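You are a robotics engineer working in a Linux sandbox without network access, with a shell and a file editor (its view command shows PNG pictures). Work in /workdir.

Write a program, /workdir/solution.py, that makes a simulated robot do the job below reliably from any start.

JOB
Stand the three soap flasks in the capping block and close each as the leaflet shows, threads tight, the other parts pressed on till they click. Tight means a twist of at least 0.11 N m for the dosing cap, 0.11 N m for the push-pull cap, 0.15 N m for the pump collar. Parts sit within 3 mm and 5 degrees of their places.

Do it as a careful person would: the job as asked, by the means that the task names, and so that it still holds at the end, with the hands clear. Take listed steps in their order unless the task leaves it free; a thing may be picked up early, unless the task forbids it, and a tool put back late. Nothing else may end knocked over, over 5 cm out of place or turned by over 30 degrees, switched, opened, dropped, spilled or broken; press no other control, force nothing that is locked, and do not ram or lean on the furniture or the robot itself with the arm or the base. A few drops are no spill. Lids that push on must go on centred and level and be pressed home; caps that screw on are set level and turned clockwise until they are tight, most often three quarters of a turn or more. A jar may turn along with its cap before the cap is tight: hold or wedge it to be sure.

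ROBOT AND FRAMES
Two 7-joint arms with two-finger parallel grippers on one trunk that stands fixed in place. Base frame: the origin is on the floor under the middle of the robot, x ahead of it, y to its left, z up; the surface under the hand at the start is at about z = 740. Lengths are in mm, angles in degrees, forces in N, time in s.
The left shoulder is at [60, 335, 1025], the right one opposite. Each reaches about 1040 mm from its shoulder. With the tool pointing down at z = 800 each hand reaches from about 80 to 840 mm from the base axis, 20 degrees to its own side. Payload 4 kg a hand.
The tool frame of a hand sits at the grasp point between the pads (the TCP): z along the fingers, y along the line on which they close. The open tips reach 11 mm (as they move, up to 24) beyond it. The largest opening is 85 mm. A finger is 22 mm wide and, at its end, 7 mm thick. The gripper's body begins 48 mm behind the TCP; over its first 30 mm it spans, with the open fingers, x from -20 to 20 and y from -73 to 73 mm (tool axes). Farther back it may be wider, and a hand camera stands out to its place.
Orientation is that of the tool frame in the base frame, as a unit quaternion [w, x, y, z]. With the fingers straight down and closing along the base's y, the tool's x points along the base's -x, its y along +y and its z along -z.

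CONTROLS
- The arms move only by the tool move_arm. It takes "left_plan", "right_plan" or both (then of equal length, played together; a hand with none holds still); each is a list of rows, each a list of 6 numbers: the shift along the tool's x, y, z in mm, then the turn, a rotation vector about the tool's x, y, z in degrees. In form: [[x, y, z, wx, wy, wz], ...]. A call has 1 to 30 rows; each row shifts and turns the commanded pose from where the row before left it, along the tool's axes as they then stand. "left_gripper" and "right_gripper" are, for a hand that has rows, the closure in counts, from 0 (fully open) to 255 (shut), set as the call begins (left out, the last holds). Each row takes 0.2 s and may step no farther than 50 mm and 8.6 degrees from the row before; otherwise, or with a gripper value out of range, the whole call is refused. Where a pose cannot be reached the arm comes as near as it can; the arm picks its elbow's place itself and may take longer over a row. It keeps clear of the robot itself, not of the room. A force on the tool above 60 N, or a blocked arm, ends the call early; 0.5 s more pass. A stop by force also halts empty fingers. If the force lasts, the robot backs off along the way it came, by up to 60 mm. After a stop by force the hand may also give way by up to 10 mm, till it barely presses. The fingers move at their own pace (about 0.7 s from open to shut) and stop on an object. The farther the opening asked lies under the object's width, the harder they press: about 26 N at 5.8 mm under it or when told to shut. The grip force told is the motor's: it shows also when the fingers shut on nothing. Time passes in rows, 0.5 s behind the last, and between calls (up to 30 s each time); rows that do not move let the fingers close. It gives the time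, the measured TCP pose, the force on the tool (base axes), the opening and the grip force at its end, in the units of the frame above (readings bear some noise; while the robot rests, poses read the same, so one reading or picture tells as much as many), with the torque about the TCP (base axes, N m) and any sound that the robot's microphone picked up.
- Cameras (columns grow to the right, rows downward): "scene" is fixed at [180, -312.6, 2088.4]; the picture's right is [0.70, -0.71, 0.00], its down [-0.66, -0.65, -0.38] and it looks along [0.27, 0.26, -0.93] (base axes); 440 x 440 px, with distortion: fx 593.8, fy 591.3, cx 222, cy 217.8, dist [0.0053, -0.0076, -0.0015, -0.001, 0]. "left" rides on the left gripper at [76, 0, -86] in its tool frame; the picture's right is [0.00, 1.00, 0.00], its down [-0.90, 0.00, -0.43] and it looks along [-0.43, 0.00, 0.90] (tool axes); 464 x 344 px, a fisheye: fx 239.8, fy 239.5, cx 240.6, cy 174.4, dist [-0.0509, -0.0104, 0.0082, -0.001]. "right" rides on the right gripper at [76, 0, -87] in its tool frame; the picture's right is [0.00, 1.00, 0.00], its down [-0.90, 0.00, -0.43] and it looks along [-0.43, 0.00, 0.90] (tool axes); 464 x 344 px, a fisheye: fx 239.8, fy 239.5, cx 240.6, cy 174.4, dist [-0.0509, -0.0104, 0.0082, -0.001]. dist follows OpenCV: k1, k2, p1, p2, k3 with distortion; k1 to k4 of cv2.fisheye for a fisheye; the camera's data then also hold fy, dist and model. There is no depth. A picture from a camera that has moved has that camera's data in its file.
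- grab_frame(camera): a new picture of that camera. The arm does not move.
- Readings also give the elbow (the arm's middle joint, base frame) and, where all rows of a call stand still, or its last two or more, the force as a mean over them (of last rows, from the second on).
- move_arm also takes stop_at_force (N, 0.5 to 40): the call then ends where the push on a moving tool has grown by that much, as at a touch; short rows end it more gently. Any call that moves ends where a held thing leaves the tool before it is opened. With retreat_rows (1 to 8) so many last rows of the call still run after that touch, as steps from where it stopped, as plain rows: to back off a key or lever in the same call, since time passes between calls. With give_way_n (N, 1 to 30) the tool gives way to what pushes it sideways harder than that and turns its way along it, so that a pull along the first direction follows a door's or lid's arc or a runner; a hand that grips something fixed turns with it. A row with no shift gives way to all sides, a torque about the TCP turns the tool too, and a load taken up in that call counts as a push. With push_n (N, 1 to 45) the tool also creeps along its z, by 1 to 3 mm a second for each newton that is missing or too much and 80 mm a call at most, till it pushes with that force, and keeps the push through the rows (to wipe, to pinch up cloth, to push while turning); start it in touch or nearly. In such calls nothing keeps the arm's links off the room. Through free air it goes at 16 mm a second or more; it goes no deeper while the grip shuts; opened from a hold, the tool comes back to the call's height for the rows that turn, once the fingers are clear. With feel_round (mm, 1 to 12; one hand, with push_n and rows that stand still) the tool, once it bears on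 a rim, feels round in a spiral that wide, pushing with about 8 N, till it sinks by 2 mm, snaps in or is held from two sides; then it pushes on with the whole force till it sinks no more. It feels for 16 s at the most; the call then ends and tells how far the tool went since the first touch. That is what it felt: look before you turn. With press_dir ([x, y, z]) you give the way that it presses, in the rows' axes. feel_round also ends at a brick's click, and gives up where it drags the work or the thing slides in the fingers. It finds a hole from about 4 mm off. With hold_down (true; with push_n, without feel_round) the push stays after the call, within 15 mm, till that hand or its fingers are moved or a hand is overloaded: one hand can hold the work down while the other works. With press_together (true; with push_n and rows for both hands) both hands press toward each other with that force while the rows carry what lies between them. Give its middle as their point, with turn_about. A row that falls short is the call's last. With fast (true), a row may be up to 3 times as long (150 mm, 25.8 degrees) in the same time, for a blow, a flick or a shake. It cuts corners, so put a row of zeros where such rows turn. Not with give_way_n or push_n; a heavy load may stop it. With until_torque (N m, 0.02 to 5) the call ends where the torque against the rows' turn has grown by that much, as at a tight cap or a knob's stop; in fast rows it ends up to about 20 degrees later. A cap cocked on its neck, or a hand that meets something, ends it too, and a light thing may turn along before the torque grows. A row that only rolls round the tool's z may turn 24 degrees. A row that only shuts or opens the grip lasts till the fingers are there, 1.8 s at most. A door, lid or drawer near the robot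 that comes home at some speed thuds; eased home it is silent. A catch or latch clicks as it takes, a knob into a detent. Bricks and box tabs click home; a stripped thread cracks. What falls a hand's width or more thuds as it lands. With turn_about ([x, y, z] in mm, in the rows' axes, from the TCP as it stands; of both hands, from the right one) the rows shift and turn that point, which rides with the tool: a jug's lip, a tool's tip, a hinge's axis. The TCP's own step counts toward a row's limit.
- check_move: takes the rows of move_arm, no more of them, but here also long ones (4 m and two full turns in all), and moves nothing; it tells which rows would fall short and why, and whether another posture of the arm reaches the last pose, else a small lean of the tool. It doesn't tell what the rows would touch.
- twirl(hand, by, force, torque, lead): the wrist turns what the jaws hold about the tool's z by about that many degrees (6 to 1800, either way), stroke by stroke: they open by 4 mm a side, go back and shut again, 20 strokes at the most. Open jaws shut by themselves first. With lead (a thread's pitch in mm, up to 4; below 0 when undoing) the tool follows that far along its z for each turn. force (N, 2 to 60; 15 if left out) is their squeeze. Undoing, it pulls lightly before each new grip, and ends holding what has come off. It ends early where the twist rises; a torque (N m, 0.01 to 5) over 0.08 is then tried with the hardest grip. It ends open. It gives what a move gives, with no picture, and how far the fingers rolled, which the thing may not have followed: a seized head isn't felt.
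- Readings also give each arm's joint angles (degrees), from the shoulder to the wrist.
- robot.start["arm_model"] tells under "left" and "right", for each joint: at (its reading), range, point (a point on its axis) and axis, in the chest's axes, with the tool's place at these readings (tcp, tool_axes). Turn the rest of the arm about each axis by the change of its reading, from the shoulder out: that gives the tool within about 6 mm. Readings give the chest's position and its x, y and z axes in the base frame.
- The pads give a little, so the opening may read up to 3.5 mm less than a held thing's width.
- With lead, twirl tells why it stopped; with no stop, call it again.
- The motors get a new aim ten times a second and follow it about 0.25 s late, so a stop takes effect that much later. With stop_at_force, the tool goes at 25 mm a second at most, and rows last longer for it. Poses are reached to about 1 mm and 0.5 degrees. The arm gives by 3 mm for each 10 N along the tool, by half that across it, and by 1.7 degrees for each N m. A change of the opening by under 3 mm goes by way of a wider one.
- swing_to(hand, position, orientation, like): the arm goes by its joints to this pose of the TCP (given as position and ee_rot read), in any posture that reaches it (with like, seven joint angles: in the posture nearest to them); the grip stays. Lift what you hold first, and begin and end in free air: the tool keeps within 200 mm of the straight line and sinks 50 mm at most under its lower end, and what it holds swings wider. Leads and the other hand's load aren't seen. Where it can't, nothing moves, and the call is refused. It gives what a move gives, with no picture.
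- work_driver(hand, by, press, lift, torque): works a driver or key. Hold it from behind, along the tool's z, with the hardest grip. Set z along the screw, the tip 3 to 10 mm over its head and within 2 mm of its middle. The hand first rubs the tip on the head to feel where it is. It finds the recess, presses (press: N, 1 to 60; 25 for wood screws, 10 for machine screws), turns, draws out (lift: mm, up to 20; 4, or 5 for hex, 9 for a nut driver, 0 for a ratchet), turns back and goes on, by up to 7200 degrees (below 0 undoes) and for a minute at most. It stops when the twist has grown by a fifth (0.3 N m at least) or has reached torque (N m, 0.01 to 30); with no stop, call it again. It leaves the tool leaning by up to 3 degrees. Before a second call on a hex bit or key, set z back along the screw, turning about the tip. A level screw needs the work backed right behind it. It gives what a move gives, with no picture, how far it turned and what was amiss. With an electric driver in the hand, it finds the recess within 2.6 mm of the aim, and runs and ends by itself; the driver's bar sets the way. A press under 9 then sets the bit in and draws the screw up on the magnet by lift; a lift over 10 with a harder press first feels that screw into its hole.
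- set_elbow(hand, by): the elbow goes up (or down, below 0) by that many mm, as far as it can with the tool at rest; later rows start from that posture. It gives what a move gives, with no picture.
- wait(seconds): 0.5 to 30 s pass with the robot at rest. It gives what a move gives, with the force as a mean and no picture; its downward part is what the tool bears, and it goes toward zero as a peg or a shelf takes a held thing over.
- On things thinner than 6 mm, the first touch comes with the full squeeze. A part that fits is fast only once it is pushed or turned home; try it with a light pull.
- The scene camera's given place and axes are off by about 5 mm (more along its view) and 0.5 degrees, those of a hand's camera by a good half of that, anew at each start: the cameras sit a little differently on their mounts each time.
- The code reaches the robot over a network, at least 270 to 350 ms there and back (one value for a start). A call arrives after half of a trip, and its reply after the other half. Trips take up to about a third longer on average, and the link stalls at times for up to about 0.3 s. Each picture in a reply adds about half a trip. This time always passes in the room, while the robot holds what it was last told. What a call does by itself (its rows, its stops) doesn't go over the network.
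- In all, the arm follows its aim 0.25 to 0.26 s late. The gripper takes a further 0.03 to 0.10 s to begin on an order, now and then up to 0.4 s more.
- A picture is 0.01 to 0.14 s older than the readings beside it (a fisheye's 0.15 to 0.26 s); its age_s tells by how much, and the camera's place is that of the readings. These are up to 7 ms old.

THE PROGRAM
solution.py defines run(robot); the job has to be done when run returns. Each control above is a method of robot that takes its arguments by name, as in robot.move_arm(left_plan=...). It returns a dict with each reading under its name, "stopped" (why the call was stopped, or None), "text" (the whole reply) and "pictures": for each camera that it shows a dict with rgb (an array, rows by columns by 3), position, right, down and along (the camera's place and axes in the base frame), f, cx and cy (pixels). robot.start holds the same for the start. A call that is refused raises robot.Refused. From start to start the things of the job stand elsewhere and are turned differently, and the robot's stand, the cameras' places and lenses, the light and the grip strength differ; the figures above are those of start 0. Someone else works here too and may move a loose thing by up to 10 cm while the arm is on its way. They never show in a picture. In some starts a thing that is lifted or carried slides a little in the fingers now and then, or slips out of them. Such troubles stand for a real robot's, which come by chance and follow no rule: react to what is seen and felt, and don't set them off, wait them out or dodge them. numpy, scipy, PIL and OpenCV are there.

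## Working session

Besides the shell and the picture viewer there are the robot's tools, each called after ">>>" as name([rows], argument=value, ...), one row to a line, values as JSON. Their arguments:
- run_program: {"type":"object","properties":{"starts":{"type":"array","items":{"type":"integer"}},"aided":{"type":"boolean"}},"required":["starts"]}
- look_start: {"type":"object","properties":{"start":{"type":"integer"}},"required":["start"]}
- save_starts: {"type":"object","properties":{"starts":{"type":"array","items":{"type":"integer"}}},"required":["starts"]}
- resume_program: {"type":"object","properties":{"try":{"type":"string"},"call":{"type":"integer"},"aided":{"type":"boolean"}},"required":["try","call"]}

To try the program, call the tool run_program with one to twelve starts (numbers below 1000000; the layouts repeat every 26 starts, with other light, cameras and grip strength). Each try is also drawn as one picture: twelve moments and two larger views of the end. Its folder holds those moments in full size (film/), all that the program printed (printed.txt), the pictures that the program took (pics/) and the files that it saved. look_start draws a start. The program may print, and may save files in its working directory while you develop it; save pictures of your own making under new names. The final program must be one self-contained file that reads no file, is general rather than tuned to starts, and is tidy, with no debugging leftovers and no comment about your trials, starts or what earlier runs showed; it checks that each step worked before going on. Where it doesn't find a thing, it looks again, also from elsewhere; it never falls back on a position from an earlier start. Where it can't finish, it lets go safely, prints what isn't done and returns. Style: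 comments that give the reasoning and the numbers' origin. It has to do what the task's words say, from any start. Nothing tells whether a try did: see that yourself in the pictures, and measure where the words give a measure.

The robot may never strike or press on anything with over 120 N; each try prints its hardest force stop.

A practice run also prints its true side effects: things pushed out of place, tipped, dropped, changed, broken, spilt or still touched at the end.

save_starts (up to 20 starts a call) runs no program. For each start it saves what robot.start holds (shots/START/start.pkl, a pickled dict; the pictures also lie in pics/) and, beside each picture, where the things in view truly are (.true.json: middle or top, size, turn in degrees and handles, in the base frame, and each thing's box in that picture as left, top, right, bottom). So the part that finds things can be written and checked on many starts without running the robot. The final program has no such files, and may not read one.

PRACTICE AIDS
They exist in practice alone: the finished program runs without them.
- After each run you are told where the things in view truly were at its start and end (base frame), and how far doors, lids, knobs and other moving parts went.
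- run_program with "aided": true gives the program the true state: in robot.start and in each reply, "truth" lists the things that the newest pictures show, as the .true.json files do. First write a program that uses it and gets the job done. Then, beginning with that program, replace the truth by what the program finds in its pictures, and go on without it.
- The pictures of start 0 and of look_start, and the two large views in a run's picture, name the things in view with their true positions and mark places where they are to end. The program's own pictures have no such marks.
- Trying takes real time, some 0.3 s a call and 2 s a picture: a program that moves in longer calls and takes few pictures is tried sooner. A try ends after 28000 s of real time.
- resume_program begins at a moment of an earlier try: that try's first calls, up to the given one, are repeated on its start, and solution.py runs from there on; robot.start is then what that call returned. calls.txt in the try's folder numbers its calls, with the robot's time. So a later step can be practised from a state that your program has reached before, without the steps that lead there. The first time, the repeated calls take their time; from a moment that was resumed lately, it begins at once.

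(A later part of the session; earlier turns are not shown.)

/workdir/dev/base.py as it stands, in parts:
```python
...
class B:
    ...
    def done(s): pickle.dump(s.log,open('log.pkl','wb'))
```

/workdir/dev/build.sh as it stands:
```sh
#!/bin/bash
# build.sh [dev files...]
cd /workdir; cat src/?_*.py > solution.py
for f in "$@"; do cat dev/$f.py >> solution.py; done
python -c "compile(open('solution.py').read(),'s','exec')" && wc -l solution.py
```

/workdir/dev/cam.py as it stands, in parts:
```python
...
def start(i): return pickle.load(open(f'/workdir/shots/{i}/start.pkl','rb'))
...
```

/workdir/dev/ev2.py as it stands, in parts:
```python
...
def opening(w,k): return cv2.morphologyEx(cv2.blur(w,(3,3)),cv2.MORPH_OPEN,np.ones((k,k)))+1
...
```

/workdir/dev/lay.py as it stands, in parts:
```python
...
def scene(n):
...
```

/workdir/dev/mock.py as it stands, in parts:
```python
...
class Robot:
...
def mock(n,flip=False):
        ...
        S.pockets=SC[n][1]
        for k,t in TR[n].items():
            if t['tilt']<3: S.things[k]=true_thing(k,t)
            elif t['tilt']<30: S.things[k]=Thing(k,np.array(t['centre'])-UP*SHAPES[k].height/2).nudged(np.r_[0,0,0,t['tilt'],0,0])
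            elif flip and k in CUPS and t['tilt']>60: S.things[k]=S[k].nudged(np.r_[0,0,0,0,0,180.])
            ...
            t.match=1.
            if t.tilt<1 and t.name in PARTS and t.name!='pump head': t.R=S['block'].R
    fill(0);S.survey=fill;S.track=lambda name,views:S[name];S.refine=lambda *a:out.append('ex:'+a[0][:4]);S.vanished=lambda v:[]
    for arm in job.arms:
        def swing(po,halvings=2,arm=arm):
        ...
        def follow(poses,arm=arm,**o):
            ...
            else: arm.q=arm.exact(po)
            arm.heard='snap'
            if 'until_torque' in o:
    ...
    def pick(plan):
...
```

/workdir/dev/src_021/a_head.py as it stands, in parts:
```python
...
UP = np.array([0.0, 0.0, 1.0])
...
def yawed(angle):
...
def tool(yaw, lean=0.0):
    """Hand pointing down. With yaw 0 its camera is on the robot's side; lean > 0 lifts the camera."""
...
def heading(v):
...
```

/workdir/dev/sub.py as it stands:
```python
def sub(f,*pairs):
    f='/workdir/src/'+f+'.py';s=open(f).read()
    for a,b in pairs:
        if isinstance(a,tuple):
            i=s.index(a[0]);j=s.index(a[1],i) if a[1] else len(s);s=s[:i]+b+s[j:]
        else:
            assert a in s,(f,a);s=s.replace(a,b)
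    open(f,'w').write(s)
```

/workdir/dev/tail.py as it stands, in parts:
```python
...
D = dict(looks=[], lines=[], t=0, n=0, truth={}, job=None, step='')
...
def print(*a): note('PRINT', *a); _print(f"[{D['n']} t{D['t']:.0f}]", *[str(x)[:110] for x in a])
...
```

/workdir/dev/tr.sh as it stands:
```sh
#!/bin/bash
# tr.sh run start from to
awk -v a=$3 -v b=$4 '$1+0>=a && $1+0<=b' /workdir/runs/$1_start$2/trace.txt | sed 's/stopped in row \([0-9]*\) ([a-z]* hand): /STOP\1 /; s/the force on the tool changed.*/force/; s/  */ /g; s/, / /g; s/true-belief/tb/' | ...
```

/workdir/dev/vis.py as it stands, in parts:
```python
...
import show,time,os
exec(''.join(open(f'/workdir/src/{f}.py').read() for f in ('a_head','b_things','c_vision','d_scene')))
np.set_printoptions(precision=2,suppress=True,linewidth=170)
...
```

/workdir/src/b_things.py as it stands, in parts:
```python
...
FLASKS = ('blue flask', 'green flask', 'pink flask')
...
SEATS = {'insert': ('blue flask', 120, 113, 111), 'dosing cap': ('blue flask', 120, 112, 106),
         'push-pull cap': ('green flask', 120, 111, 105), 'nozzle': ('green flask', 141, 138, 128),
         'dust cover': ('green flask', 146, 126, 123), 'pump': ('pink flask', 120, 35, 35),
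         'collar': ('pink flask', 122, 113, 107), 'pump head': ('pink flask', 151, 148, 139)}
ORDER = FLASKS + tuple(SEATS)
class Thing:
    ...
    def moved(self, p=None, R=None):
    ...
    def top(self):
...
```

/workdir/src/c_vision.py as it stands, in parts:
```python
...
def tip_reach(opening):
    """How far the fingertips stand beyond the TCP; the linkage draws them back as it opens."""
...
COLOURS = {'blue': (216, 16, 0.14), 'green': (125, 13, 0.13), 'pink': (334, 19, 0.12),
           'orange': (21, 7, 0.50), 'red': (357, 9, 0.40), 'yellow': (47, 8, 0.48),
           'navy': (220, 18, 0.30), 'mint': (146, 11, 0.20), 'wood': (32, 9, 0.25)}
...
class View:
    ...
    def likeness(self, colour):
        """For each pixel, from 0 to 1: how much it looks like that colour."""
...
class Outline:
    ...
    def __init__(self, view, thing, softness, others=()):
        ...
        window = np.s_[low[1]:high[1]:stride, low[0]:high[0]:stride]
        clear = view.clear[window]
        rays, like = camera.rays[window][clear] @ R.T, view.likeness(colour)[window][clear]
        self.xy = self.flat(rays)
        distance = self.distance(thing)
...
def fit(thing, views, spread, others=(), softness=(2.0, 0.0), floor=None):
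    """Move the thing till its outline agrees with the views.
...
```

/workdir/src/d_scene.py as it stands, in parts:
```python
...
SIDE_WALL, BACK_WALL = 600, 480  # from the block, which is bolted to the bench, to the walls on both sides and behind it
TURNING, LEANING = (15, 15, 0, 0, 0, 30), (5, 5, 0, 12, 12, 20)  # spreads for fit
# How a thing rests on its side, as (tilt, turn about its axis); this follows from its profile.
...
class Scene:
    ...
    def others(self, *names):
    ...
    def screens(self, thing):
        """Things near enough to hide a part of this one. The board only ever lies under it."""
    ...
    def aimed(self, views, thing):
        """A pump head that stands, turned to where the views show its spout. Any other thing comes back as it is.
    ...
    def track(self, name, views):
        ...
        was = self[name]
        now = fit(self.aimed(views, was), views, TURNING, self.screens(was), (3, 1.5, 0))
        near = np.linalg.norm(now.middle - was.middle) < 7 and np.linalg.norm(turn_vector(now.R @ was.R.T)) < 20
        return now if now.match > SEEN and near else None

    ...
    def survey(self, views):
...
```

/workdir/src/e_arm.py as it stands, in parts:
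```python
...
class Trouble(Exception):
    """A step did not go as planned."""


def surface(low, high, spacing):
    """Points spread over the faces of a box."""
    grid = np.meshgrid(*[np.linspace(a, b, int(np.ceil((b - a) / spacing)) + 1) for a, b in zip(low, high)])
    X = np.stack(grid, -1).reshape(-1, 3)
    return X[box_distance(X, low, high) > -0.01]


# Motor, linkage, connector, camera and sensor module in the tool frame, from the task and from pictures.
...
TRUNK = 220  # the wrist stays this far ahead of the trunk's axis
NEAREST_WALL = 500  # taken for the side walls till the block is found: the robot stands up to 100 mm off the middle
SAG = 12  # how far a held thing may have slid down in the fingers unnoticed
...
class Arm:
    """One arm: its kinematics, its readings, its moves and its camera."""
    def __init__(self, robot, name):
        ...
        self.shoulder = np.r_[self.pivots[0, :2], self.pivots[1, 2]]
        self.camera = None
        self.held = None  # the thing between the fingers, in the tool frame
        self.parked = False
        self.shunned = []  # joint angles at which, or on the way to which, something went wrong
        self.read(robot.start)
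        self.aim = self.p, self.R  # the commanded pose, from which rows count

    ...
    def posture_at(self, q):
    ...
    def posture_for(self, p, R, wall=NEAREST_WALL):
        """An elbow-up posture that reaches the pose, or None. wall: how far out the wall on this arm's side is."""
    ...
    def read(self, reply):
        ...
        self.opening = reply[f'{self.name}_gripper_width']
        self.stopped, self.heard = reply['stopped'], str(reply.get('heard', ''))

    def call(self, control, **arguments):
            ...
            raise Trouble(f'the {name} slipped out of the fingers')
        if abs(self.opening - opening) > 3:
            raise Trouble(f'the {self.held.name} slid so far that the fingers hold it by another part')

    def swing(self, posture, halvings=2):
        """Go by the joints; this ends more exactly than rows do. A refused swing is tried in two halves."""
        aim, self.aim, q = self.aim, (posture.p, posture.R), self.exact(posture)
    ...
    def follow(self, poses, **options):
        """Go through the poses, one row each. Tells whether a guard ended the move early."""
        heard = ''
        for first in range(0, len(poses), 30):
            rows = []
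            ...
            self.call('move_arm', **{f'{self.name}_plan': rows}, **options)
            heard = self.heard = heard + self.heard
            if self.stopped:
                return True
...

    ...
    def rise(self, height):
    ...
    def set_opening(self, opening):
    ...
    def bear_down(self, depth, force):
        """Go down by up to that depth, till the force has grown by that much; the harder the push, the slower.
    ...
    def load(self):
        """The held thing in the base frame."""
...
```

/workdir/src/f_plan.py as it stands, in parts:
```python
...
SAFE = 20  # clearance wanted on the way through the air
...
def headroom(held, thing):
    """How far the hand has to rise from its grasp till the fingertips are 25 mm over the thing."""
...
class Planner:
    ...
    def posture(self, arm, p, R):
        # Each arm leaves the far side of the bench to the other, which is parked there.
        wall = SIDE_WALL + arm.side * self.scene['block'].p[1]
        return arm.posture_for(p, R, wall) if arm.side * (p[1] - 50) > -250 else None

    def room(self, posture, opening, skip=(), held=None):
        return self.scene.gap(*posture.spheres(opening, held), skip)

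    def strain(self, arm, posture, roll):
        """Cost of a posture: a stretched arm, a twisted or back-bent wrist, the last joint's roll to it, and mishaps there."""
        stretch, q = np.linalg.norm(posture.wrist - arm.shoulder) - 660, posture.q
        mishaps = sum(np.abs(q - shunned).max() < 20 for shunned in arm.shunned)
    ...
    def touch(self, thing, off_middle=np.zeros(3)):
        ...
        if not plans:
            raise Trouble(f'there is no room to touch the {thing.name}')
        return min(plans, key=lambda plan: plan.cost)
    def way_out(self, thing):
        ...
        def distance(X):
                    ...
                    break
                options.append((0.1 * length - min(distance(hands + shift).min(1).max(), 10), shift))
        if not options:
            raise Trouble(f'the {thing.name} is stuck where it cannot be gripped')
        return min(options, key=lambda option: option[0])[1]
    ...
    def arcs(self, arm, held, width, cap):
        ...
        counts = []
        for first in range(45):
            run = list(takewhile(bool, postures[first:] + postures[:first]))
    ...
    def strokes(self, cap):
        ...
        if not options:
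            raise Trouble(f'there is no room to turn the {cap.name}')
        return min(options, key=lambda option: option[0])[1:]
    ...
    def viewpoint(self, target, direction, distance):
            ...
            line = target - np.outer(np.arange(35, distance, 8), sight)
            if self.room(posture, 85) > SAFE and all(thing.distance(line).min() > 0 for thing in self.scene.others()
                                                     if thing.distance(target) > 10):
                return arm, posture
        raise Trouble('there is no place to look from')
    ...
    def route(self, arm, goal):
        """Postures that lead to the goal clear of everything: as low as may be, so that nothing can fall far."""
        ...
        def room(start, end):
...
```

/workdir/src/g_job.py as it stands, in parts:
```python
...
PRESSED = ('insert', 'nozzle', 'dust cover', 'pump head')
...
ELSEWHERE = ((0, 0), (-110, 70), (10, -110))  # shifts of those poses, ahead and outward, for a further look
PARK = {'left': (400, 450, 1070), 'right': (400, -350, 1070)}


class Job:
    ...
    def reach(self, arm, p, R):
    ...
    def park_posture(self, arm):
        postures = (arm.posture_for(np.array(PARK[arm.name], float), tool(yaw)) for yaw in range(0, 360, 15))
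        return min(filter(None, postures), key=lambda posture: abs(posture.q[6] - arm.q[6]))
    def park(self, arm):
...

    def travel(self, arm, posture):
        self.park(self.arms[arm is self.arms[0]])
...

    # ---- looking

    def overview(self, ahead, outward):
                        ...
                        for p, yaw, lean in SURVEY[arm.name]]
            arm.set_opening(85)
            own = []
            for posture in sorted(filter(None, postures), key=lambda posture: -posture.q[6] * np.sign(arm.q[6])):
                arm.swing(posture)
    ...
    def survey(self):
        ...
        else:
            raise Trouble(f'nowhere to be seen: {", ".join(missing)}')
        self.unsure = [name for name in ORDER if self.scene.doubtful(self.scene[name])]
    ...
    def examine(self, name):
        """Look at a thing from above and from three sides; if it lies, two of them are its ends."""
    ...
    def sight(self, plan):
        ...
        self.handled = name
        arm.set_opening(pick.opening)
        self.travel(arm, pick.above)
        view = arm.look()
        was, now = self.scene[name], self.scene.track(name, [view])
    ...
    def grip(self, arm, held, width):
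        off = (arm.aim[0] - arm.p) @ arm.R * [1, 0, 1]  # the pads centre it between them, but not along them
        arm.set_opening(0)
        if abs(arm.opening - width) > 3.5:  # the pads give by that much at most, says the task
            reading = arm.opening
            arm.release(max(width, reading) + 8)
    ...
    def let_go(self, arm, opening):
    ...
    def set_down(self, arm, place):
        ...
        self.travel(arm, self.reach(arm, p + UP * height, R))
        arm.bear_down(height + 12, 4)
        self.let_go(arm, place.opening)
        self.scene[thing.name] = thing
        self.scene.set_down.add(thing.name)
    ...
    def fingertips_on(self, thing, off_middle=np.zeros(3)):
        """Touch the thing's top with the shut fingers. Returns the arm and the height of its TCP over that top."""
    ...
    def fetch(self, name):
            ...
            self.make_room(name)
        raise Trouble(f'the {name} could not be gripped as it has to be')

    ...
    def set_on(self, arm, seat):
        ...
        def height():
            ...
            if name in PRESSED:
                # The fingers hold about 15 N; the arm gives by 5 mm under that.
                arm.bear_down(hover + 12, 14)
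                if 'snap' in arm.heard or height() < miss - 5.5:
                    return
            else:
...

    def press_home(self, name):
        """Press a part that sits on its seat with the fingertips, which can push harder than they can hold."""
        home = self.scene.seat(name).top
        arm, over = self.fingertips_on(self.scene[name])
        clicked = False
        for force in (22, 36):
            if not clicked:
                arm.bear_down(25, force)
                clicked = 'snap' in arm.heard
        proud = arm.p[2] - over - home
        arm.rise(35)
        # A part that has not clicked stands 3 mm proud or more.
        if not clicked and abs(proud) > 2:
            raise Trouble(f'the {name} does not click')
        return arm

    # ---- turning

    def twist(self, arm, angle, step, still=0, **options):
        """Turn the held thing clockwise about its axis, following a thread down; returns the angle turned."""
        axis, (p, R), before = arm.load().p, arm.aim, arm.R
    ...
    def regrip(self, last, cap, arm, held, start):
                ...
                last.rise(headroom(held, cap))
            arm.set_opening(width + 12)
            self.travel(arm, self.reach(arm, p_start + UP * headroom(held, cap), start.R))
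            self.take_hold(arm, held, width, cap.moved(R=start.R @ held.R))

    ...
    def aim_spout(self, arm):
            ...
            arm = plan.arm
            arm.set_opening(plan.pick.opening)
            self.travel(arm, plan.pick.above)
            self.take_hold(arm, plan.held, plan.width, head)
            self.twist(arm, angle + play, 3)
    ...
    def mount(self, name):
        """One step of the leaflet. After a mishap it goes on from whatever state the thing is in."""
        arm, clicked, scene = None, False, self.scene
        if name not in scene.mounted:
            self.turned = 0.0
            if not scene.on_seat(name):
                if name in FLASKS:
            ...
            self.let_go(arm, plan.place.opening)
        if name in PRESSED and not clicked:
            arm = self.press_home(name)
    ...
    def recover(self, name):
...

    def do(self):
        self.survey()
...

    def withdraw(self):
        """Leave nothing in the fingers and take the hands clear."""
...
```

```bash
cd /workdir/dev; cat > e.py <<'E'
from sub import sub
sub('c_vision',
("""        clear = view.clear[window]
        rays, like = camera.rays[window][clear] @ R.T, view.likeness(colour)[window][clear]
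""","""        clear, like = view.clear[window], view.likeness(colour)[window]
        if colour in COLOURS:  # where glare has burnt the colour out, a pixel tells nothing
            clear = clear & ((view.rgb[window].max(2) < 240) | (like > 0.5))
        rays, like = camera.rays[window][clear] @ R.T, like[clear]
"""))
sub('d_scene',
("TURNING, LEANING = (15, 15, 0, 0, 0, 30), (5, 5, 0, 12, 12, 20)  # spreads for fit",
 "SHIFTING, TURNING, LEANING = (15, 15, 0, 0, 0, 0), (15, 15, 0, 0, 0, 30), (5, 5, 0, 12, 12, 20)  # spreads for fit"),
("""        now = fit(self.aimed(views, was), views, TURNING, self.screens(was), (3, 1.5, 0))
""","""        # How a round thing is turned does not show while it stands, nor in a single view how a flask is.
        shows_turn = was.tilt > 4 or name == 'pump head' or (name in FLASKS and len(views) > 1)
        now = fit(self.aimed(views, was), views, TURNING if shows_turn else SHIFTING, self.screens(was), (3, 1.5, 0))
"""))
sub('e_arm',
('''    """A step did not go as planned."""
''','''    """A step did not go as planned."""

    weight = 1  # how much of the patience for that step this uses up


class Impasse(Trouble):
    """A step cannot even be begun; trying again is less likely to help."""

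    weight = 3
'''),
("""        self.parked = False
        self.shunned""","""        self.parked = False
        self.clicked = False  # whether a catch was heard to take since this was last reset
        self.shunned"""),
("""        self.stopped, self.heard = reply['stopped'], str(reply.get('heard', ''))
""","""        self.stopped = reply['stopped']
        self.clicked |= 'snap' in str(reply.get('heard', ''))
"""),
("""        if abs(self.opening - opening) > 3:
            raise""","""        if abs(self.opening - opening) > 3:
            # Assume the worst, that it hangs by its very top.
            slide = self.load().top - (self.p + tip_reach(self.opening) * self.R[:, 2])[2]
            self.held = self.held.moved(self.held.p - max(slide - 4, 0) * self.R[2])
            raise"""),
("""        heard = ''
        for first""","""        for first"""),
("""            heard = self.heard = heard + self.heard
""",""),
("""        self.parked = False
        self.clicked""","""        self.parked = False
        self.clicked"""),
("""        self.camera = None
        self.held""","""        self.park = np.array([400.0, MIDDLE + 400 * self.side, 1070.0])  # beside the work, over the leaflet's height
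        self.camera = None
        self.held"""),
("NEAREST_WALL = 500 ","MIDDLE = 50  # the robot's stand varies, so the middle of the bench is taken to lie at this y\nNEAREST_WALL = 500 "),
)
sub('f_plan',
(("        # Each arm leaves the far side","    def room("),"""        # Each arm leaves the far side of the bench to the other, which is parked there.
        posture = arm.posture_for(p, R, SIDE_WALL + arm.side * self.scene['block'].p[1])
        if posture and arm.side * (p[1] - MIDDLE) > -250 and np.hypot(*(posture.wrist - self.other(arm).park)[:2]) > 200:
            return posture
        return None

    def other(self, arm):
        return self.arms[arm is self.arms[0]]

"""),
("""                options.append((0.1 * length - min(distance(hands + shift).min(1).max(), 10), shift))
        if not options:
            raise Trouble(""","""                # Beyond 700 mm from a shoulder, the arm can no longer lean the hand as it likes.
                far = min(np.hypot(*(thing.middle + shift - arm.shoulder)[:2]) for arm in self.arms) - 700
                options.append((0.1 * length + 0.3 * max(far, 0) - min(distance(hands + shift).min(1).max(), 10), shift))
        if not options:
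            raise Impasse("""),
("""            if self.room(posture, 85) > SAFE and all(thing.distance(line).min() > 0 for thing in self.scene.others()
                                                     if thing.distance(target) > 10):
""","""            screens = [thing for thing in self.scene.others() if thing.distance(target) > 10]
            if self.finger_room(posture, 0, 85) > SAFE and all(thing.distance(line).min() > 0 for thing in screens):
"""),
("""    def strain(self""",'''    def finger_room(self, posture, *openings):
        """The least room that the empty hand has while it goes from one opening to another."""
        return min(self.room(posture, opening) for opening in np.linspace(*openings, 4))

    def strain(self'''),
("raise Trouble(f'there is no room to touch","raise Impasse(f'there is no room to touch"),
("raise Trouble(f'there is no room to turn","raise Impasse(f'there is no room to turn"),
)
sub('g_job',
("PARK = {'left': (400, 450, 1070), 'right': (400, -350, 1070)}\n","PATIENCE = 10  # mishaps in one step after which the job is given up\n"),
("arm.posture_for(np.array(PARK[arm.name], float), tool(yaw))","arm.posture_for(arm.park, tool(yaw))"),
(("    def travel(self","    # ---- looking"),'''    def travel(self, arm, posture, opening=None):
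        """Take the hand to the posture, with the other one out of the way. An empty hand may be given an opening."""
        self.park(self.planner.other(arm))
        if opening is not None and abs(arm.opening - opening) > 1.5:
            for _ in range(4):
                if self.planner.finger_room(arm.posture_at(arm.q), arm.opening, opening) > 8:
                    break
                arm.rise(30)
            arm.set_opening(opening)
        self.heading_for = arm, posture
        for via in self.planner.route(arm, posture):
            arm.swing(via)

'''),
("""            arm.set_opening(85)
            self.travel(arm, posture)
""","""            self.travel(arm, posture, 85)
"""),
("""        arm.set_opening(pick.opening)
        self.travel(arm, pick.above)
""","""        self.travel(arm, pick.above, pick.opening)
"""),
("""        arm.set_opening(0)
        self.travel(arm, plan.pick.above)
""","""        self.travel(arm, plan.pick.above, 0)
"""),
("""            arm.set_opening(width + 12)
            self.travel(arm, self.reach(arm, p_start + UP * headroom(held, cap), start.R))
""","""            self.travel(arm, self.reach(arm, p_start + UP * headroom(held, cap), start.R), width + 12)
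"""),
("""            arm.set_opening(plan.pick.opening)
            self.travel(arm, plan.pick.above)
""","""            self.travel(arm, plan.pick.above, plan.pick.opening)
"""),
("raise Trouble(f'nowhere to be seen","raise Impasse(f'nowhere to be seen"),
("raise Trouble(f'the {name} could not be gripped","raise Impasse(f'the {name} could not be gripped"),
("""        arm.bear_down(height + 12, 4)
        self.let_go(arm, place.opening)
""","""        if not arm.bear_down(height + 12, 4):  # it has slid less far than was assumed
            arm.bear_down(thing.top - thing.bottom, 4)
        arm.held = arm.held.moved(arm.held.p + (thing.p - arm.load().p)[2] * arm.R[2])
        self.let_go(arm, place.opening)
"""),
("""                # The fingers hold about 15 N; the arm gives by 5 mm under that.
                arm.bear_down(hover + 12, 14)
                if 'snap' in arm.heard or height() < miss - 5.5:
""","""                # The fingers hold about 15 N along the pads; the arm gives by 12 mm under that.
                arm.bear_down(hover + 12, 14)
                if arm.clicked or height() < miss - 5.5:
"""),
(("    def press_home(self","    # ---- turning"),'''    def press_home(self, name):
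        """Press a part that sits on its seat with the fingertips, which can push harder than they can hold."""
        seat = self.scene.seat(name)
        part = self.scene[name] = seat.moved(np.r_[seat.p[:2], self.scene[name].p[2]], yawed(heading(self.scene[name].R[:, 0])))
        arm, _ = self.fingertips_on(part)
        spot = arm.p
        # The arm gives by up to 1 mm for each newton, partly sideways, so each stage takes back the last one's drift.
        for _ in range(12):
            if arm.slide(arm.aim[0] + (spot - arm.p) * [1, 1, 0] - UP * 4, step=2.5) or arm.clicked or arm.force[2] > 36:
                break
        arm.slide(spot + UP * 25)
        if not arm.clicked:  # it may have been home already; if it is not, it stands 3 mm proud or more
            arm, over = self.fingertips_on(part)
            proud = arm.p[2] - over - seat.top
            arm.rise(25)
            if abs(proud) > 1.5:
                raise Trouble(f'the {name} does not click')
        return arm

'''),
("""        arm, clicked, scene = None, False, self.scene
        if name not in scene.mounted:
            self.turned = 0.0
""","""        arm, scene = None, self.scene
        if name not in scene.mounted:
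            self.turned = 0.0
            for each in self.arms:
                each.clicked = False
"""),
("""                clicked = 'snap' in arm.heard
""",""),
("if name in PRESSED and not clicked:","if name in PRESSED and not any(each.clicked for each in self.arms):"),
(("    def do(self):","    def withdraw"),'''    def step(self, name):
        """Mount the thing, and after each mishap put things right and try again. Tells whether it is done."""
        patience = PATIENCE
        while patience > 0:
            try:
                if patience < PATIENCE:
                    self.recover(name)
                while self.unsure:
                    self.examine(self.unsure.pop())
                self.mount(name)
                return True
            except Trouble as trouble:
                print(f'{name}: {trouble}')
                patience -= trouble.weight
        return False

    def do(self):
        self.survey()
        for name in takewhile(self.step, ORDER):
            self.done.append(name)

'''),
)
E
python e.py && grep -n "heard\|PARK" ../src/*.py; sed -i "s/arm.heard='snap'/arm.clicked=True/" mock.py; python mock.py 1 3 10 13 18 23
```

```text
../src/e_arm.py:84:        self.clicked = False  # whether a catch was heard to take since this was last reset
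../src/e_arm.py:144:        self.clicked |= 'snap' in str(reply.get('heard', ''))multiprocessing.pool.RemoteTraceback: 
"""
Traceback (most recent call last):
  File "/workdir/dev/mock.py", line 62, in mock
    try: job.do()
         ~~~~~~^^
  File "<string>", line 1961, in do
  File "<string>", line 1952, in step
  File "<string>", line 1919, in mount
  File "<string>", line 1866, in aim_spout
  File "<string>", line 1890, in confirm
  File "<string>", line 678, in aimed
AttributeError: 'NoneType' object has no attribute 'sample'
"""

The above exception was the direct cause of the following exception:

Traceback (most recent call last):
  File "/workdir/dev/mock.py", line 68, in <module>
    for r in Pool(2).imap(mock,ss): sys.stdout.write(r+'\n')
             ~~~~~~~~~~~~^^^^^^^^^
AttributeError: 'NoneType' object has no attribute 'sample'
```

```bash
cd /workdir/dev; cat > e.py <<'E'
from sub import sub
sub('g_job',("if arm.held and arm.held.name in self.scene.mounted:","if arm.held and (arm.clicked or arm.held.name in self.scene.mounted):"))
E
python e.py; sed -i "s/S.vanished=lambda v:\[\]/S.vanished=lambda v:[];S.aimed=lambda v,t:t/" mock.py; timeout 560 python mock.py 1 3 10 13 18 23 2>&1 | tail -12
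```

```text
1: ex:dust ex:push blue:L0/0 gree:L0/0 pink:L0/0 inse:R36/36 dosi:R24/24 push:L24/24 nozz:R12/12 dust:R16/0* ex:dust dust:L44/46* ex:dust dust:L0/0 pump:R12/12 coll:R12/12 pump-ead:L12/12 | t802 cpu64
3: ex:dosi blue:L0/0 gree:L0/0 pink:R0/0 inse:R12/12 dosi:R21/18* ex:dosi dosi:R44/46* ex:dosi dosi:L0/0 push:R12/12 nozz:R24/24 dust:R12/12 pump:R12/12 coll:R12/12 pump-ead:R12/12 | t778 cpu48
10: ex:pump ex:inse nozz:L12/12* blue:L0/0 gree:L0/0 pink:R0/0 inse:L56/36c23* ex:inse inse:R8/12* ex:inse inse:L0/0 dosi:L0/0 push:L24/24 nozz:L0/0 dust:R24/24 pump:R12/12 coll:R12/12 pump-ead:R12/12 | t785 cpu44
13: ex:nozz blue:L0/0 gree:L0/0 pink:L0/0 inse:L0/0 dosi:R24/24 push:L12/12 nozz:R18/12* nozz:L0/0 dust:L0/0 pump:R12/12 coll:R24/24 pump-ead:L12/12 | t655 cpu66
18: ex:push ex:dosi inse:R12/12* nozz:R12/12* blue:L0/0 gree:L0/0 pink:R0/0 inse:L0/0 dosi:R2/0* ex:dosi dosi:L44/46* ex:dosi dosi:L0/0 push:R12/12 nozz:L0/0 dust:L12/12 pump:R12/12 coll:R12/12 pump-ead:R46/46c25 | t833 cpu51
23: ex:dosi dosi:R19/18* ex:dosi blue:L12/12 gree:L0/0 pink:L24/24 inse:R12/12 dosi:L44/46* ex:dosi dosi:L0/0 push:L12/12 nozz:R12/12 dust:R12/12 pump:R12/12 coll:R12/12 pump-ead:R12/12 | t713 cpu31
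```

```bash
cd /workdir/dev; python - <<'E'
import pickle
for s in (1,3,13,14,17,18,23): print(s,pickle.load(open(f'/workdir/shots/{s}/start.pkl','rb'))['left_position'])
E
```

```text
1 [425.5, 174.3, 1093.6]
3 [525.5, 138.6, 1024.1]
13 [543.9, 440.5, 989.3]
14 [462.0, 286.0, 1096.4]
17 [497.9, 218.0, 1027.6]
18 [447.3, 106.2, 1083.9]
23 [448.4, 101.3, 1067.2]
```

```bash
cd /workdir/dev; cat > x6.py <<'E'


# ======== experiment: press_home
_bear = Arm.bear_down
def _mode():
    x = D['job'].arms[0].robot.start['left_position'][0]
    return {425.5: 'weak', 525.5: 'deaf', 543.9: 'weak'}.get(round(x, 1))
Arm.bear_down = lambda arm, depth, force: _bear(arm, depth, 5 if force == 14 and _mode() == 'weak' else force)
_set_on = Job.set_on
def _weak(job, arm, seat):
    if _mode() == 'weak' and seat.name in PRESSED:
        old = SEATS[seat.name]; SEATS[seat.name] = (old[0], old[2] + 7.5, *old[2:])
        try: return _set_on(job, arm, seat)
        finally: SEATS[seat.name] = old
    _set_on(job, arm, seat)
    if _mode() == 'deaf': arm.clicked = False
Job.set_on = _weak
E
./build.sh tail x6
```

```text
2083 solution.py
```

>>> run_program(starts=[1,3,13,18,23], aided=true)

```text
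start 1: the program ran to its end; ended at 900 s after 359 calls; force stops 0; side effects: none; picture: runs/028_start1/film.png
truly, at the start (base frame, mm): laundry soap flask middle [536.0, 127.0, 800.0], turned -78.0 degrees; dish soap flask middle [575.0, 355.0, 800.0], turned 50.0 degrees; hand soap flask middle [666.0, 433.0, 800.0], turned -94.0 degrees; pump body middle [751.0, -259.0, 811.0], turned -90.0 degrees; pouring insert middle [826.0, -198.0, 753.0], turned 120.0 degrees; dosing cap middle [533.0, -300.0, 760.0], turned -23.0 degrees; push-pull cap middle [683.0, -111.0, 768.0], turned -151.0 degrees; push-pull nozzle middle [720.0, -40.0, 749.0], turned -130.0 degrees; dust cover middle [780.0, -329.0, 754.0], turned 174.0 degrees; pump collar middle [537.0, 7.0, 749.0], turned -115.0 degrees; pump head middle [462.0, 62.0, 752.0], turned -125.0 degrees; closure board middle [683.0, -197.0, 789.0], turned -90.0 degrees
truly, at the end (base frame, mm): laundry soap flask middle [660.0, 186.0, 808.0], turned -90.0 degrees; dish soap flask middle [661.0, 100.0, 808.0], turned 90.0 degrees; hand soap flask middle [661.0, 15.0, 808.0], turned -91.0 degrees; pump body middle [660.0, 15.0, 841.0], turned -61.0 degrees; dosing cap middle [660.0, 186.0, 874.0], turned -136.0 degrees; push-pull cap middle [661.0, 100.0, 871.0], turned -20.0 degrees; dust cover middle [661.0, 100.0, 886.0], turned 121.0 degrees; pump collar middle [661.0, 15.0, 864.0], turned 60.0 degrees; pump head middle [651.0, 15.0, 899.0], turned -89.0 degrees
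[359 t900] The three flasks stand in the block and are closed.

start 3: the program ran to its end; ended at 917 s after 384 calls; force stops 0; side effects: none; picture: runs/028_start3/film.png
truly, at the start (base frame, mm): laundry soap flask middle [598.0, 317.0, 800.0], turned 62.0 degrees; dish soap flask middle [606.0, 217.0, 800.0], turned -32.0 degrees; hand soap flask middle [550.0, -37.0, 800.0], turned -91.0 degrees; pump body middle [751.0, -359.0, 811.0], turned -90.0 degrees; pouring insert middle [545.0, -354.0, 753.0], turned -146.0 degrees; dosing cap middle [836.0, -314.0, 757.0], turned 83.0 degrees; push-pull cap middle [649.0, -293.0, 768.0], turned -105.0 degrees; push-pull nozzle middle [601.0, -79.0, 749.0], turned -126.0 degrees; dust cover middle [502.0, -177.0, 754.0], turned 75.0 degrees; pump collar middle [593.0, -475.0, 749.0], turned -101.0 degrees; pump head middle [445.0, -90.0, 752.0], turned 110.0 degrees; closure board middle [683.0, -297.0, 789.0], turned -90.0 degrees; closure leaflet middle [816.0, 69.0, 873.0], turned -88.0 degrees
truly, at the end (base frame, mm): laundry soap flask middle [660.0, 85.0, 808.0], turned 90.0 degrees; dish soap flask middle [660.0, 1.0, 808.0], turned -90.0 degrees; hand soap flask middle [661.0, -84.0, 808.0], turned -90.0 degrees; pump body middle [661.0, -84.0, 841.0], turned -61.0 degrees; dosing cap middle [660.0, 85.0, 874.0], turned 145.0 degrees; push-pull cap middle [660.0, 1.0, 871.0], turned 138.0 degrees; push-pull nozzle middle [660.0, 1.0, 885.0], turned -96.0 degrees; dust cover middle [660.0, 1.0, 886.0], turned -73.0 degrees; pump collar middle [661.0, -84.0, 864.0], turned 114.0 degrees; pump head middle [651.0, -84.0, 899.0], turned -92.0 degrees; closure board middle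 [682.0, -295.0, 789.0], turned -90.0 degrees
[384 t917] The three flasks stand in the block and are closed.

start 13: the program ran to its end; ended at 1008 s after 374 calls; force stops 0; side effects: none; picture: runs/028_start13/film.png
truly, at the start (base frame, mm): laundry soap flask middle [704.0, 407.0, 800.0], turned -171.0 degrees; dish soap flask middle [648.0, 519.0, 800.0], turned -113.0 degrees; hand soap flask middle [516.0, 289.0, 800.0], turned 82.0 degrees; pump body middle [768.0, -291.0, 811.0], turned -87.0 degrees; pouring insert middle [554.0, -19.0, 753.0], turned -97.0 degrees; dosing cap middle [682.0, -216.0, 770.0], turned -179.0 degrees; push-pull cap middle [768.0, 93.0, 758.0], turned -170.0 degrees; push-pull nozzle middle [790.0, -326.0, 759.0], turned -128.0 degrees; dust cover middle [500.0, 71.0, 754.0], turned -98.0 degrees; pump collar middle [583.0, 50.0, 749.0], turned -63.0 degrees; pump head middle [501.0, -156.0, 752.0], turned -137.0 degrees; closure board middle [697.0, -232.0, 789.0], turned -87.0 degrees
truly, at the end (base frame, mm): laundry soap flask middle [660.0, 186.0, 808.0], turned 90.0 degrees; dish soap flask middle [660.0, 99.0, 808.0], turned -90.0 degrees; hand soap flask middle [660.0, 15.0, 808.0], turned 89.0 degrees; pump body middle [660.0, 16.0, 841.0], turned -59.0 degrees; dosing cap middle [660.0, 186.0, 874.0], turned 89.0 degrees; push-pull cap middle [660.0, 99.0, 871.0], turned -45.0 degrees; dust cover middle [660.0, 99.0, 886.0], turned -109.0 degrees; pump collar middle [660.0, 15.0, 864.0], turned 99.0 degrees; pump head middle [651.0, 16.0, 899.0], turned -89.0 degrees
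[54 t201] blue flask: there is no clear way for the arm
[223 t653] nozzle: the nozzle is not where it was
[374 t1007] The three flasks stand in the block and are closed.

start 18: the program ran to its end; ended at 1809 s after 746 calls; force stops 0; side effects: none; picture: runs/028_start18/film.png
truly, at the start (base frame, mm): laundry soap flask middle [560.0, 263.0, 800.0], turned -35.0 degrees; dish soap flask middle [691.0, 344.0, 800.0], turned -132.0 degrees; hand soap flask middle [508.0, 70.0, 800.0], turned -121.0 degrees; pump body middle [751.0, -309.0, 811.0], turned -90.0 degrees; pouring insert middle [728.0, -13.0, 753.0], turned 162.0 degrees; dosing cap middle [688.0, -391.0, 757.0], turned 13.0 degrees; push-pull cap middle [617.0, -344.0, 768.0], turned 60.0 degrees; push-pull nozzle middle [735.0, -63.0, 749.0], turned 179.0 degrees; dust cover middle [505.0, 6.0, 754.0], turned -158.0 degrees; pump collar middle [400.0, -58.0, 749.0], turned -60.0 degrees; pump head middle [919.0, -333.0, 752.0], turned 176.0 degrees; closure board middle [683.0, -247.0, 789.0], turned -90.0 degrees
truly, at the end (base frame, mm): laundry soap flask middle [660.0, 136.0, 808.0], turned -90.0 degrees; dish soap flask middle [659.0, 51.0, 808.0], turned -90.0 degrees; hand soap flask middle [660.0, -34.0, 808.0], turned -93.0 degrees; pump body middle [751.0, -309.0, 811.0], turned -90.0 degrees; dosing cap middle [660.0, 136.0, 874.0], turned 114.0 degrees; push-pull cap middle [659.0, 51.0, 871.0], turned -58.0 degrees; push-pull nozzle middle [659.0, 51.0, 885.0], turned -170.0 degrees; dust cover middle [817.0, 319.0, 754.0], turned 83.0 degrees; pump collar middle [469.0, -83.0, 749.0], turned -61.0 degrees; pump head middle [919.0, -333.0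, 752.0], turned 176.0 degrees; closure board middle [683.0, -247.0, 789.0], turned -90.0 degrees
[177 t494] dosing cap: the collar is not where it was
[343 t888] dust cover: the dust cover does not click
[387 t993] dust cover: the dust cover does not click
[432 t1096] dust cover: the dust cover does not click
[476 t1194] dust cover: the dust cover does not click
[522 t1298] dust cover: the dust cover does not click
[566 t1396] dust cover: the dust cover does not click
[611 t1500] dust cover: the dust cover does not click
[655 t1605] dust cover: the dust cover does not click
[700 t1705] dust cover: the dust cover does not click
[745 t1805] dust cover: the fingertips do not feel the dust cover
[746 t1808] Not done: dust cover, pump, collar, pump head.

start 23: the program ran to its end; ended at 845 s after 328 calls; force stops 0; side effects: none; picture: runs/028_start23/film.png
truly, at the start (base frame, mm): laundry soap flask middle [751.0, 296.0, 800.0], turned -18.0 degrees; dish soap flask middle [494.0, 260.0, 800.0], turned -104.0 degrees; hand soap flask middle [734.0, 216.0, 800.0], turned 121.0 degrees; pump body middle [782.0, -407.0, 811.0], turned -109.0 degrees; pouring insert middle [541.0, -316.0, 753.0], turned 1.0 degrees; dosing cap middle [744.0, -175.0, 757.0], turned 158.0 degrees; push-pull cap middle [526.0, -58.0, 758.0], turned -130.0 degrees; push-pull nozzle middle [759.0, -127.0, 749.0], turned -79.0 degrees; dust cover middle [481.0, -332.0, 754.0], turned 25.0 degrees; pump collar middle [552.0, -217.0, 749.0], turned -40.0 degrees; pump head middle [656.0, -288.0, 762.0], turned -113.0 degrees; closure board middle [738.0, -326.0, 789.0], turned -109.0 degrees
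truly, at the end (base frame, mm): laundry soap flask middle [661.0, 85.0, 808.0], turned -90.0 degrees; dish soap flask middle [660.0, 0.0, 808.0], turned -90.0 degrees; hand soap flask middle [661.0, -84.0, 808.0], turned 89.0 degrees; pump body middle [660.0, -84.0, 841.0], turned -77.0 degrees; dosing cap middle [661.0, 85.0, 874.0], turned -102.0 degrees; push-pull cap middle [660.0, 0.0, 871.0], turned 38.0 degrees; dust cover middle [660.0, 0.0, 886.0], turned 78.0 degrees; pump collar middle [661.0, -84.0, 864.0], turned 157.0 degrees; pump head middle [651.0, -85.0, 899.0], turned -89.0 degrees
[328 t844] The three flasks stand in the block and are closed.
```

```bash
cd /workdir/dev; grep -n "MOUNT dust" ../runs/028_start18/trace.txt | head -2; ./tr.sh 028 18 320 352 190; ./tr.sh 028 18 368 388 190 | grep -v overview
```

```text
347:311 t833 == MOUNT dust cover
405:369 t962 == MOUNT dust cover
320 t850 . sw l travel<set_on 0 [501.8 8.2 980.8] e [0.5 0. 0.8] F [-0.9 0.6 0.1] Tz 0.03 w 28.6 21.8 
321 t852 . sw l travel<set_on 0 [658.5 51.3 952.2] e [ 0. 0.2 -0.1] F [-0.8 0.7 -0.2] Tz -0.02 w 28.6 22.2 
322 t853 . sw l set_on<mount 0 [658.8 51.0 933.9] e [ 0.3 -0.1 -0.4] F [-0.2 0.0 -0.4] Tz -0.01 w 28.6 21.8 
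323 t859 . mo l bear_down<<lambda> 30 [659.5 49.9 909.1] e [ 1. -1.2 21.8] F [0.5 -1.1 0.9] Tz 0.04 w 27.4 21.5 STOP24 force
324 t860 . mo l set_opening<release 1 [659.0 51.5 908.5] e [-0.5 1.6 -0.6] F [-0.1 -0.5 -0.3] Tz 0.0 w 41.9 0.1 
325 t862 . mo l rise<let_go 3 [658.3 51.4 960.1] e [-1.2 1.5 0.4] F [0.4 -0.1 0.3] Tz 0.02 w 41.9 0.0 
326 t863 . mo l set_opening<travel 1 [658.3 51.0 959.4] e [-1.2 1.1 -0.3] F [1.0 1.0 -0.1] Tz 0.03 w 0.2 18.6 
327 t864 . sw l travel<fingertips_on 0 [665.1 47.7 959.5] e [-0.1 0.5 -0.1] F [0.3 -0.5 0.1] Tz 0.02 w 0.2 17.9 
328 t866 . sw l fingertips_on<press_home 0 [665.1 47.2 949.1] e [-0.1 0. -0.5] F [0.1 -0.2 -0.2] Tz 0.0 w 0.2 18.3 
329 t868 . mo l bear_down<<lambda> 12 [666.0 46.7 939.3] e [ 0.8 -0.5 11.7] F [-0.1 0.2 0.4] Tz 0.01 w 0.2 17.8 STOP9 force
330 t869 . mo l press_home<mount 2 [666.0 46.8 938.8] e [0. 0.1 3.5] F [0.0 -0.4 5.2] Tz 0.02 w 0.2 12.5 
331 t871 . mo l press_home<mount 2 [667.2 46.5 938.1] e [ 1.2 -0.1 6.8] F [0.0 -0.3 9.4] Tz 0.03 w 0.2 12.3 
332 t872 . mo l press_home<mount 2 [666.9 46.5 938.1] e [ 2.1 -0.3 10.8] F [0.6 0.1 12.0] Tz -0.02 w 0.2 11.9 
333 t873 . mo l press_home<mount 2 [666.8 46.1 937.8] e [ 2.9 -0.9 14.5] F [0.9 -1.0 16.3] Tz 0.01 w 0.2 12.1 
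334 t874 . mo l press_home<mount 2 [667.2 46.0 937.7] e [ 4.1 -1.6 18.4] F [0.7 -0.9 19.6] Tz 0.03 w 0.2 11.7 
335 t876 . mo l press_home<mount 2 [666.8 46.2 937.5] e [ 4.9 -2.1 22.2] F [1.2 -0.6 23.4] Tz -0.01 w 0.2 12.1 
336 t877 . mo l press_home<mount 2 [667.1 46.2 937.4] e [ 6. -2.6 26.1] F [1.0 -1.1 28.7] Tz 0.0 w 0.2 11.5 
337 t878 . mo l press_home<mount 2 [666.7 46.2 937.3] e [ 6.7 -3.1 30. ] F [2.8 -0.5 32.8] Tz 0.02 w 0.2 11.8 
338 t880 . mo l press_home<mount 2 [666.9 46.2 937.1] e [ 7.6 -3.6 33.8] F [1.8 -1.7 36.7] Tz 0.05 w 0.2 11.8 
339 t881 . mo l press_home<mount 4 [665.0 47.3 963.7] e [-1. 0.6 -0.6] F [-1.1 0.3 -0.7] Tz 0.01 w 0.2 18.0 
340 t884 . sw l travel<fingertips_on 0 [660.9 50.0 957.7] e [ 0.7 -0.1 -0.1] F [0.6 -0.9 0.3] Tz 0.02 w 0.2 18.1 
341 t885 . sw l fingertips_on<press_home 0 [660.7 50.1 948.3] e [0.5 0. 0.5] F [0.1 0.5 0.6] Tz -0.01 w 0.2 18.0 
342 t887 . mo l bear_down<<lambda> 12 [660.8 50.0 939.1] e [ 0.6 -0.1 13.3] F [-0.6 0.1 -0.1] Tz -0.02 w 0.2 11.6 STOP8 force
343 t888 . mo l rise<press_home 2 [660.5 50.0 964.4] e [-0.3 0. 0.3] F [-0.3 -0.5 -0.6] Tz 0.0 w 0.2 18.1 
343 t888 PRINT dust cover: the dust cover does not click
344 t890 . mo l set_opening<travel 1 [660.5 49.9 964.1] e [-0.3 -0.1 0. ] F [0.3 0.6 -0.5] Tz -0.02 w 85.4 0.0 
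345 t893 . sw l travel<close_ups 0 [614.9 49.7 1010.9] e [-0.1 -0.4 0.2] F [-0.5 0.6 0.2] Tz 0.05 w 84.7 0.1 
346 t893 LOOK close_ups dust cover tb [ 6.8 -4.1 1.7] tool [ 6.9 4. -1.1] tilt 43 yaw -135.0 foot 874.0
347 t902 . sw l travel<close_ups 0 [610.7 49.7 1008.9] e [ 0.1 -0.4 -0. ] F [-0.3 -0.6 0.1] Tz -0.02 w 84.7 0.1 
348 t902 LOOK close_ups dust cover tb [ 6.8 -4.1 1.7] tool [-6.3 -4.1 3. ] tilt 43 yaw -135.0 foot 874.0
348 t902 TRACK dust cover match 0.53 False
349 t906 . sw l park<search 0 [399.9 449.8 1070.1] e [-0.1 -0.2 0.1] F [-0.9 0.1 -0.1] Tz 0.0 w 84.7 0.1 
350 t907 . mo l set_opening<overview 1 [400.0 449.9 1070.2] e [ 0. -0.1 0.2] F [-0.9 0.6 -0.5] Tz 0.01 w 84.7 0.0 
351 t911 . sw l overview<search 0 [560.5 249.7 1049.8] e [ 0.5 -0.3 -0.2] F [-0.3 0.9 0.6] Tz 0.02 w 84.7 0.2 
369 t962 TRACK pump match 0.77 ('err' array([-1.3 0.1 -0. ]))
369 t962 TRACK collar match 0.52 ('err' array([ 3.4 -1.6 0. ]))
369 t962 TRACK pump head match 0.90 ('err' array([-0.5 0.3 0. ]))
369 t962 == MOUNT dust cover
370 t965 . mo l set_opening<travel 1 [400.5 449.9 1070.5] e [ 0.5 -0.1 0.5] F [-0.5 0.9 -0.2] Tz 0.02 w 0.0 17.7 
371 t969 . sw l travel<fingertips_on 0 [660.0 49.9 957.4] e [-0.2 -0.2 -0.4] F [0.0 -0.3 1.0] Tz -0.01 w 0.0 17.7 
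372 t970 . sw l fingertips_on<press_home 0 [660.2 50.4 948.0] e [-0. 0.3 0.2] F [0.5 -0.4 -0.3] Tz -0.03 w 0.0 17.7 
373 t973 . mo l bear_down<<lambda> 12 [660.6 49.7 932.7] e [ 0.4 -0.4 6.9] F [0.6 -0.3 1.5] Tz 0.01 w 0.0 17.7 STOP11 force
374 t974 . mo l press_home<mount 2 [661.2 50.0 932.5] e [0.6 0.3 3.8] F [-0.2 -0.7 4.6] Tz 0.02 w 0.0 17.8 
375 t976 . mo l press_home<mount 2 [661.0 49.2 932.1] e [ 1. -0.2 7.4] F [-0.9 0.4 10.1] Tz -0.01 w 0.0 17.3 
376 t977 . mo l press_home<mount 2 [661.4 49.3 931.8] e [ 1.8 -0.6 11.1] F [-1.1 -0.5 14.2] Tz -0.02 w 0.0 18.1 
377 t978 . mo l press_home<mount 2 [661.1 49.1 931.7] e [ 2.3 -1.2 15. ] F [-0.3 0.7 17.4] Tz -0.01 w 0.0 17.9 
378 t980 . mo l press_home<mount 2 [660.9 49.2 931.4] e [ 2.6 -1.7 18.7] F [0.3 0.0 21.3] Tz 0.0 w 0.0 18.0 
379 t981 . mo l press_home<mount 2 [662.0 49.4 931.0] e [ 4. -2. 22.3] F [-1.2 0.5 25.4] Tz 0.05 w 0.0 17.6 
380 t982 . mo l press_home<mount 2 [660.5 49.4 931.1] e [ 3.9 -2.3 26.4] F [-1.2 0.9 29.7] Tz 0.02 w 0.0 18.1 
381 t983 . mo l press_home<mount 2 [661.4 49.3 930.7] e [ 4.7 -2.7 30. ] F [-0.6 0.9 33.9] Tz -0.02 w 0.0 18.1 
382 t985 . mo l press_home<mount 2 [661.7 49.2 930.6] e [ 5.8 -3.2 33.9] F [-0.7 0.1 38.6] Tz 0.02 w 0.0 17.3 
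383 t986 . mo l press_home<mount 4 [660.5 50.7 957.6] e [-0.1 1. -0.1] F [-0.7 0.3 -0.6] Tz -0.01 w 0.0 17.3 
384 t988 . sw l travel<fingertips_on 0 [660.6 50.5 957.5] e [ 0.4 0.4 -0.3] F [-0.3 0.0 0.3] Tz 0.02 w 0.0 17.7 
385 t989 . sw l fingertips_on<press_home 0 [660.0 49.9 948.0] e [-0.2 -0.2 0.2] F [-0.1 0.1 1.3] Tz -0.02 w 0.0 18.1 
386 t992 . mo l bear_down<<lambda> 12 [660.8 50.1 932.2] e [0.6 0. 6.4] F [0.2 -0.5 0.5] Tz 0.0 w 0.0 17.9 STOP11 force
387 t993 . mo l rise<press_home 2 [660.6 50.5 957.9] e [-0.2 0.4 0.7] F [0.1 1.2 -0.6] Tz 0.01 w 0.0 17.4 
387 t993 PRINT dust cover: the dust cover does not click
388 t995 . mo l set_opening<travel 1 [660.6 50.3 958.1] e [-0.2 0.2 0.9] F [0.1 -0.4 -0.9] Tz 0.0 w 85.5 0.1 
```

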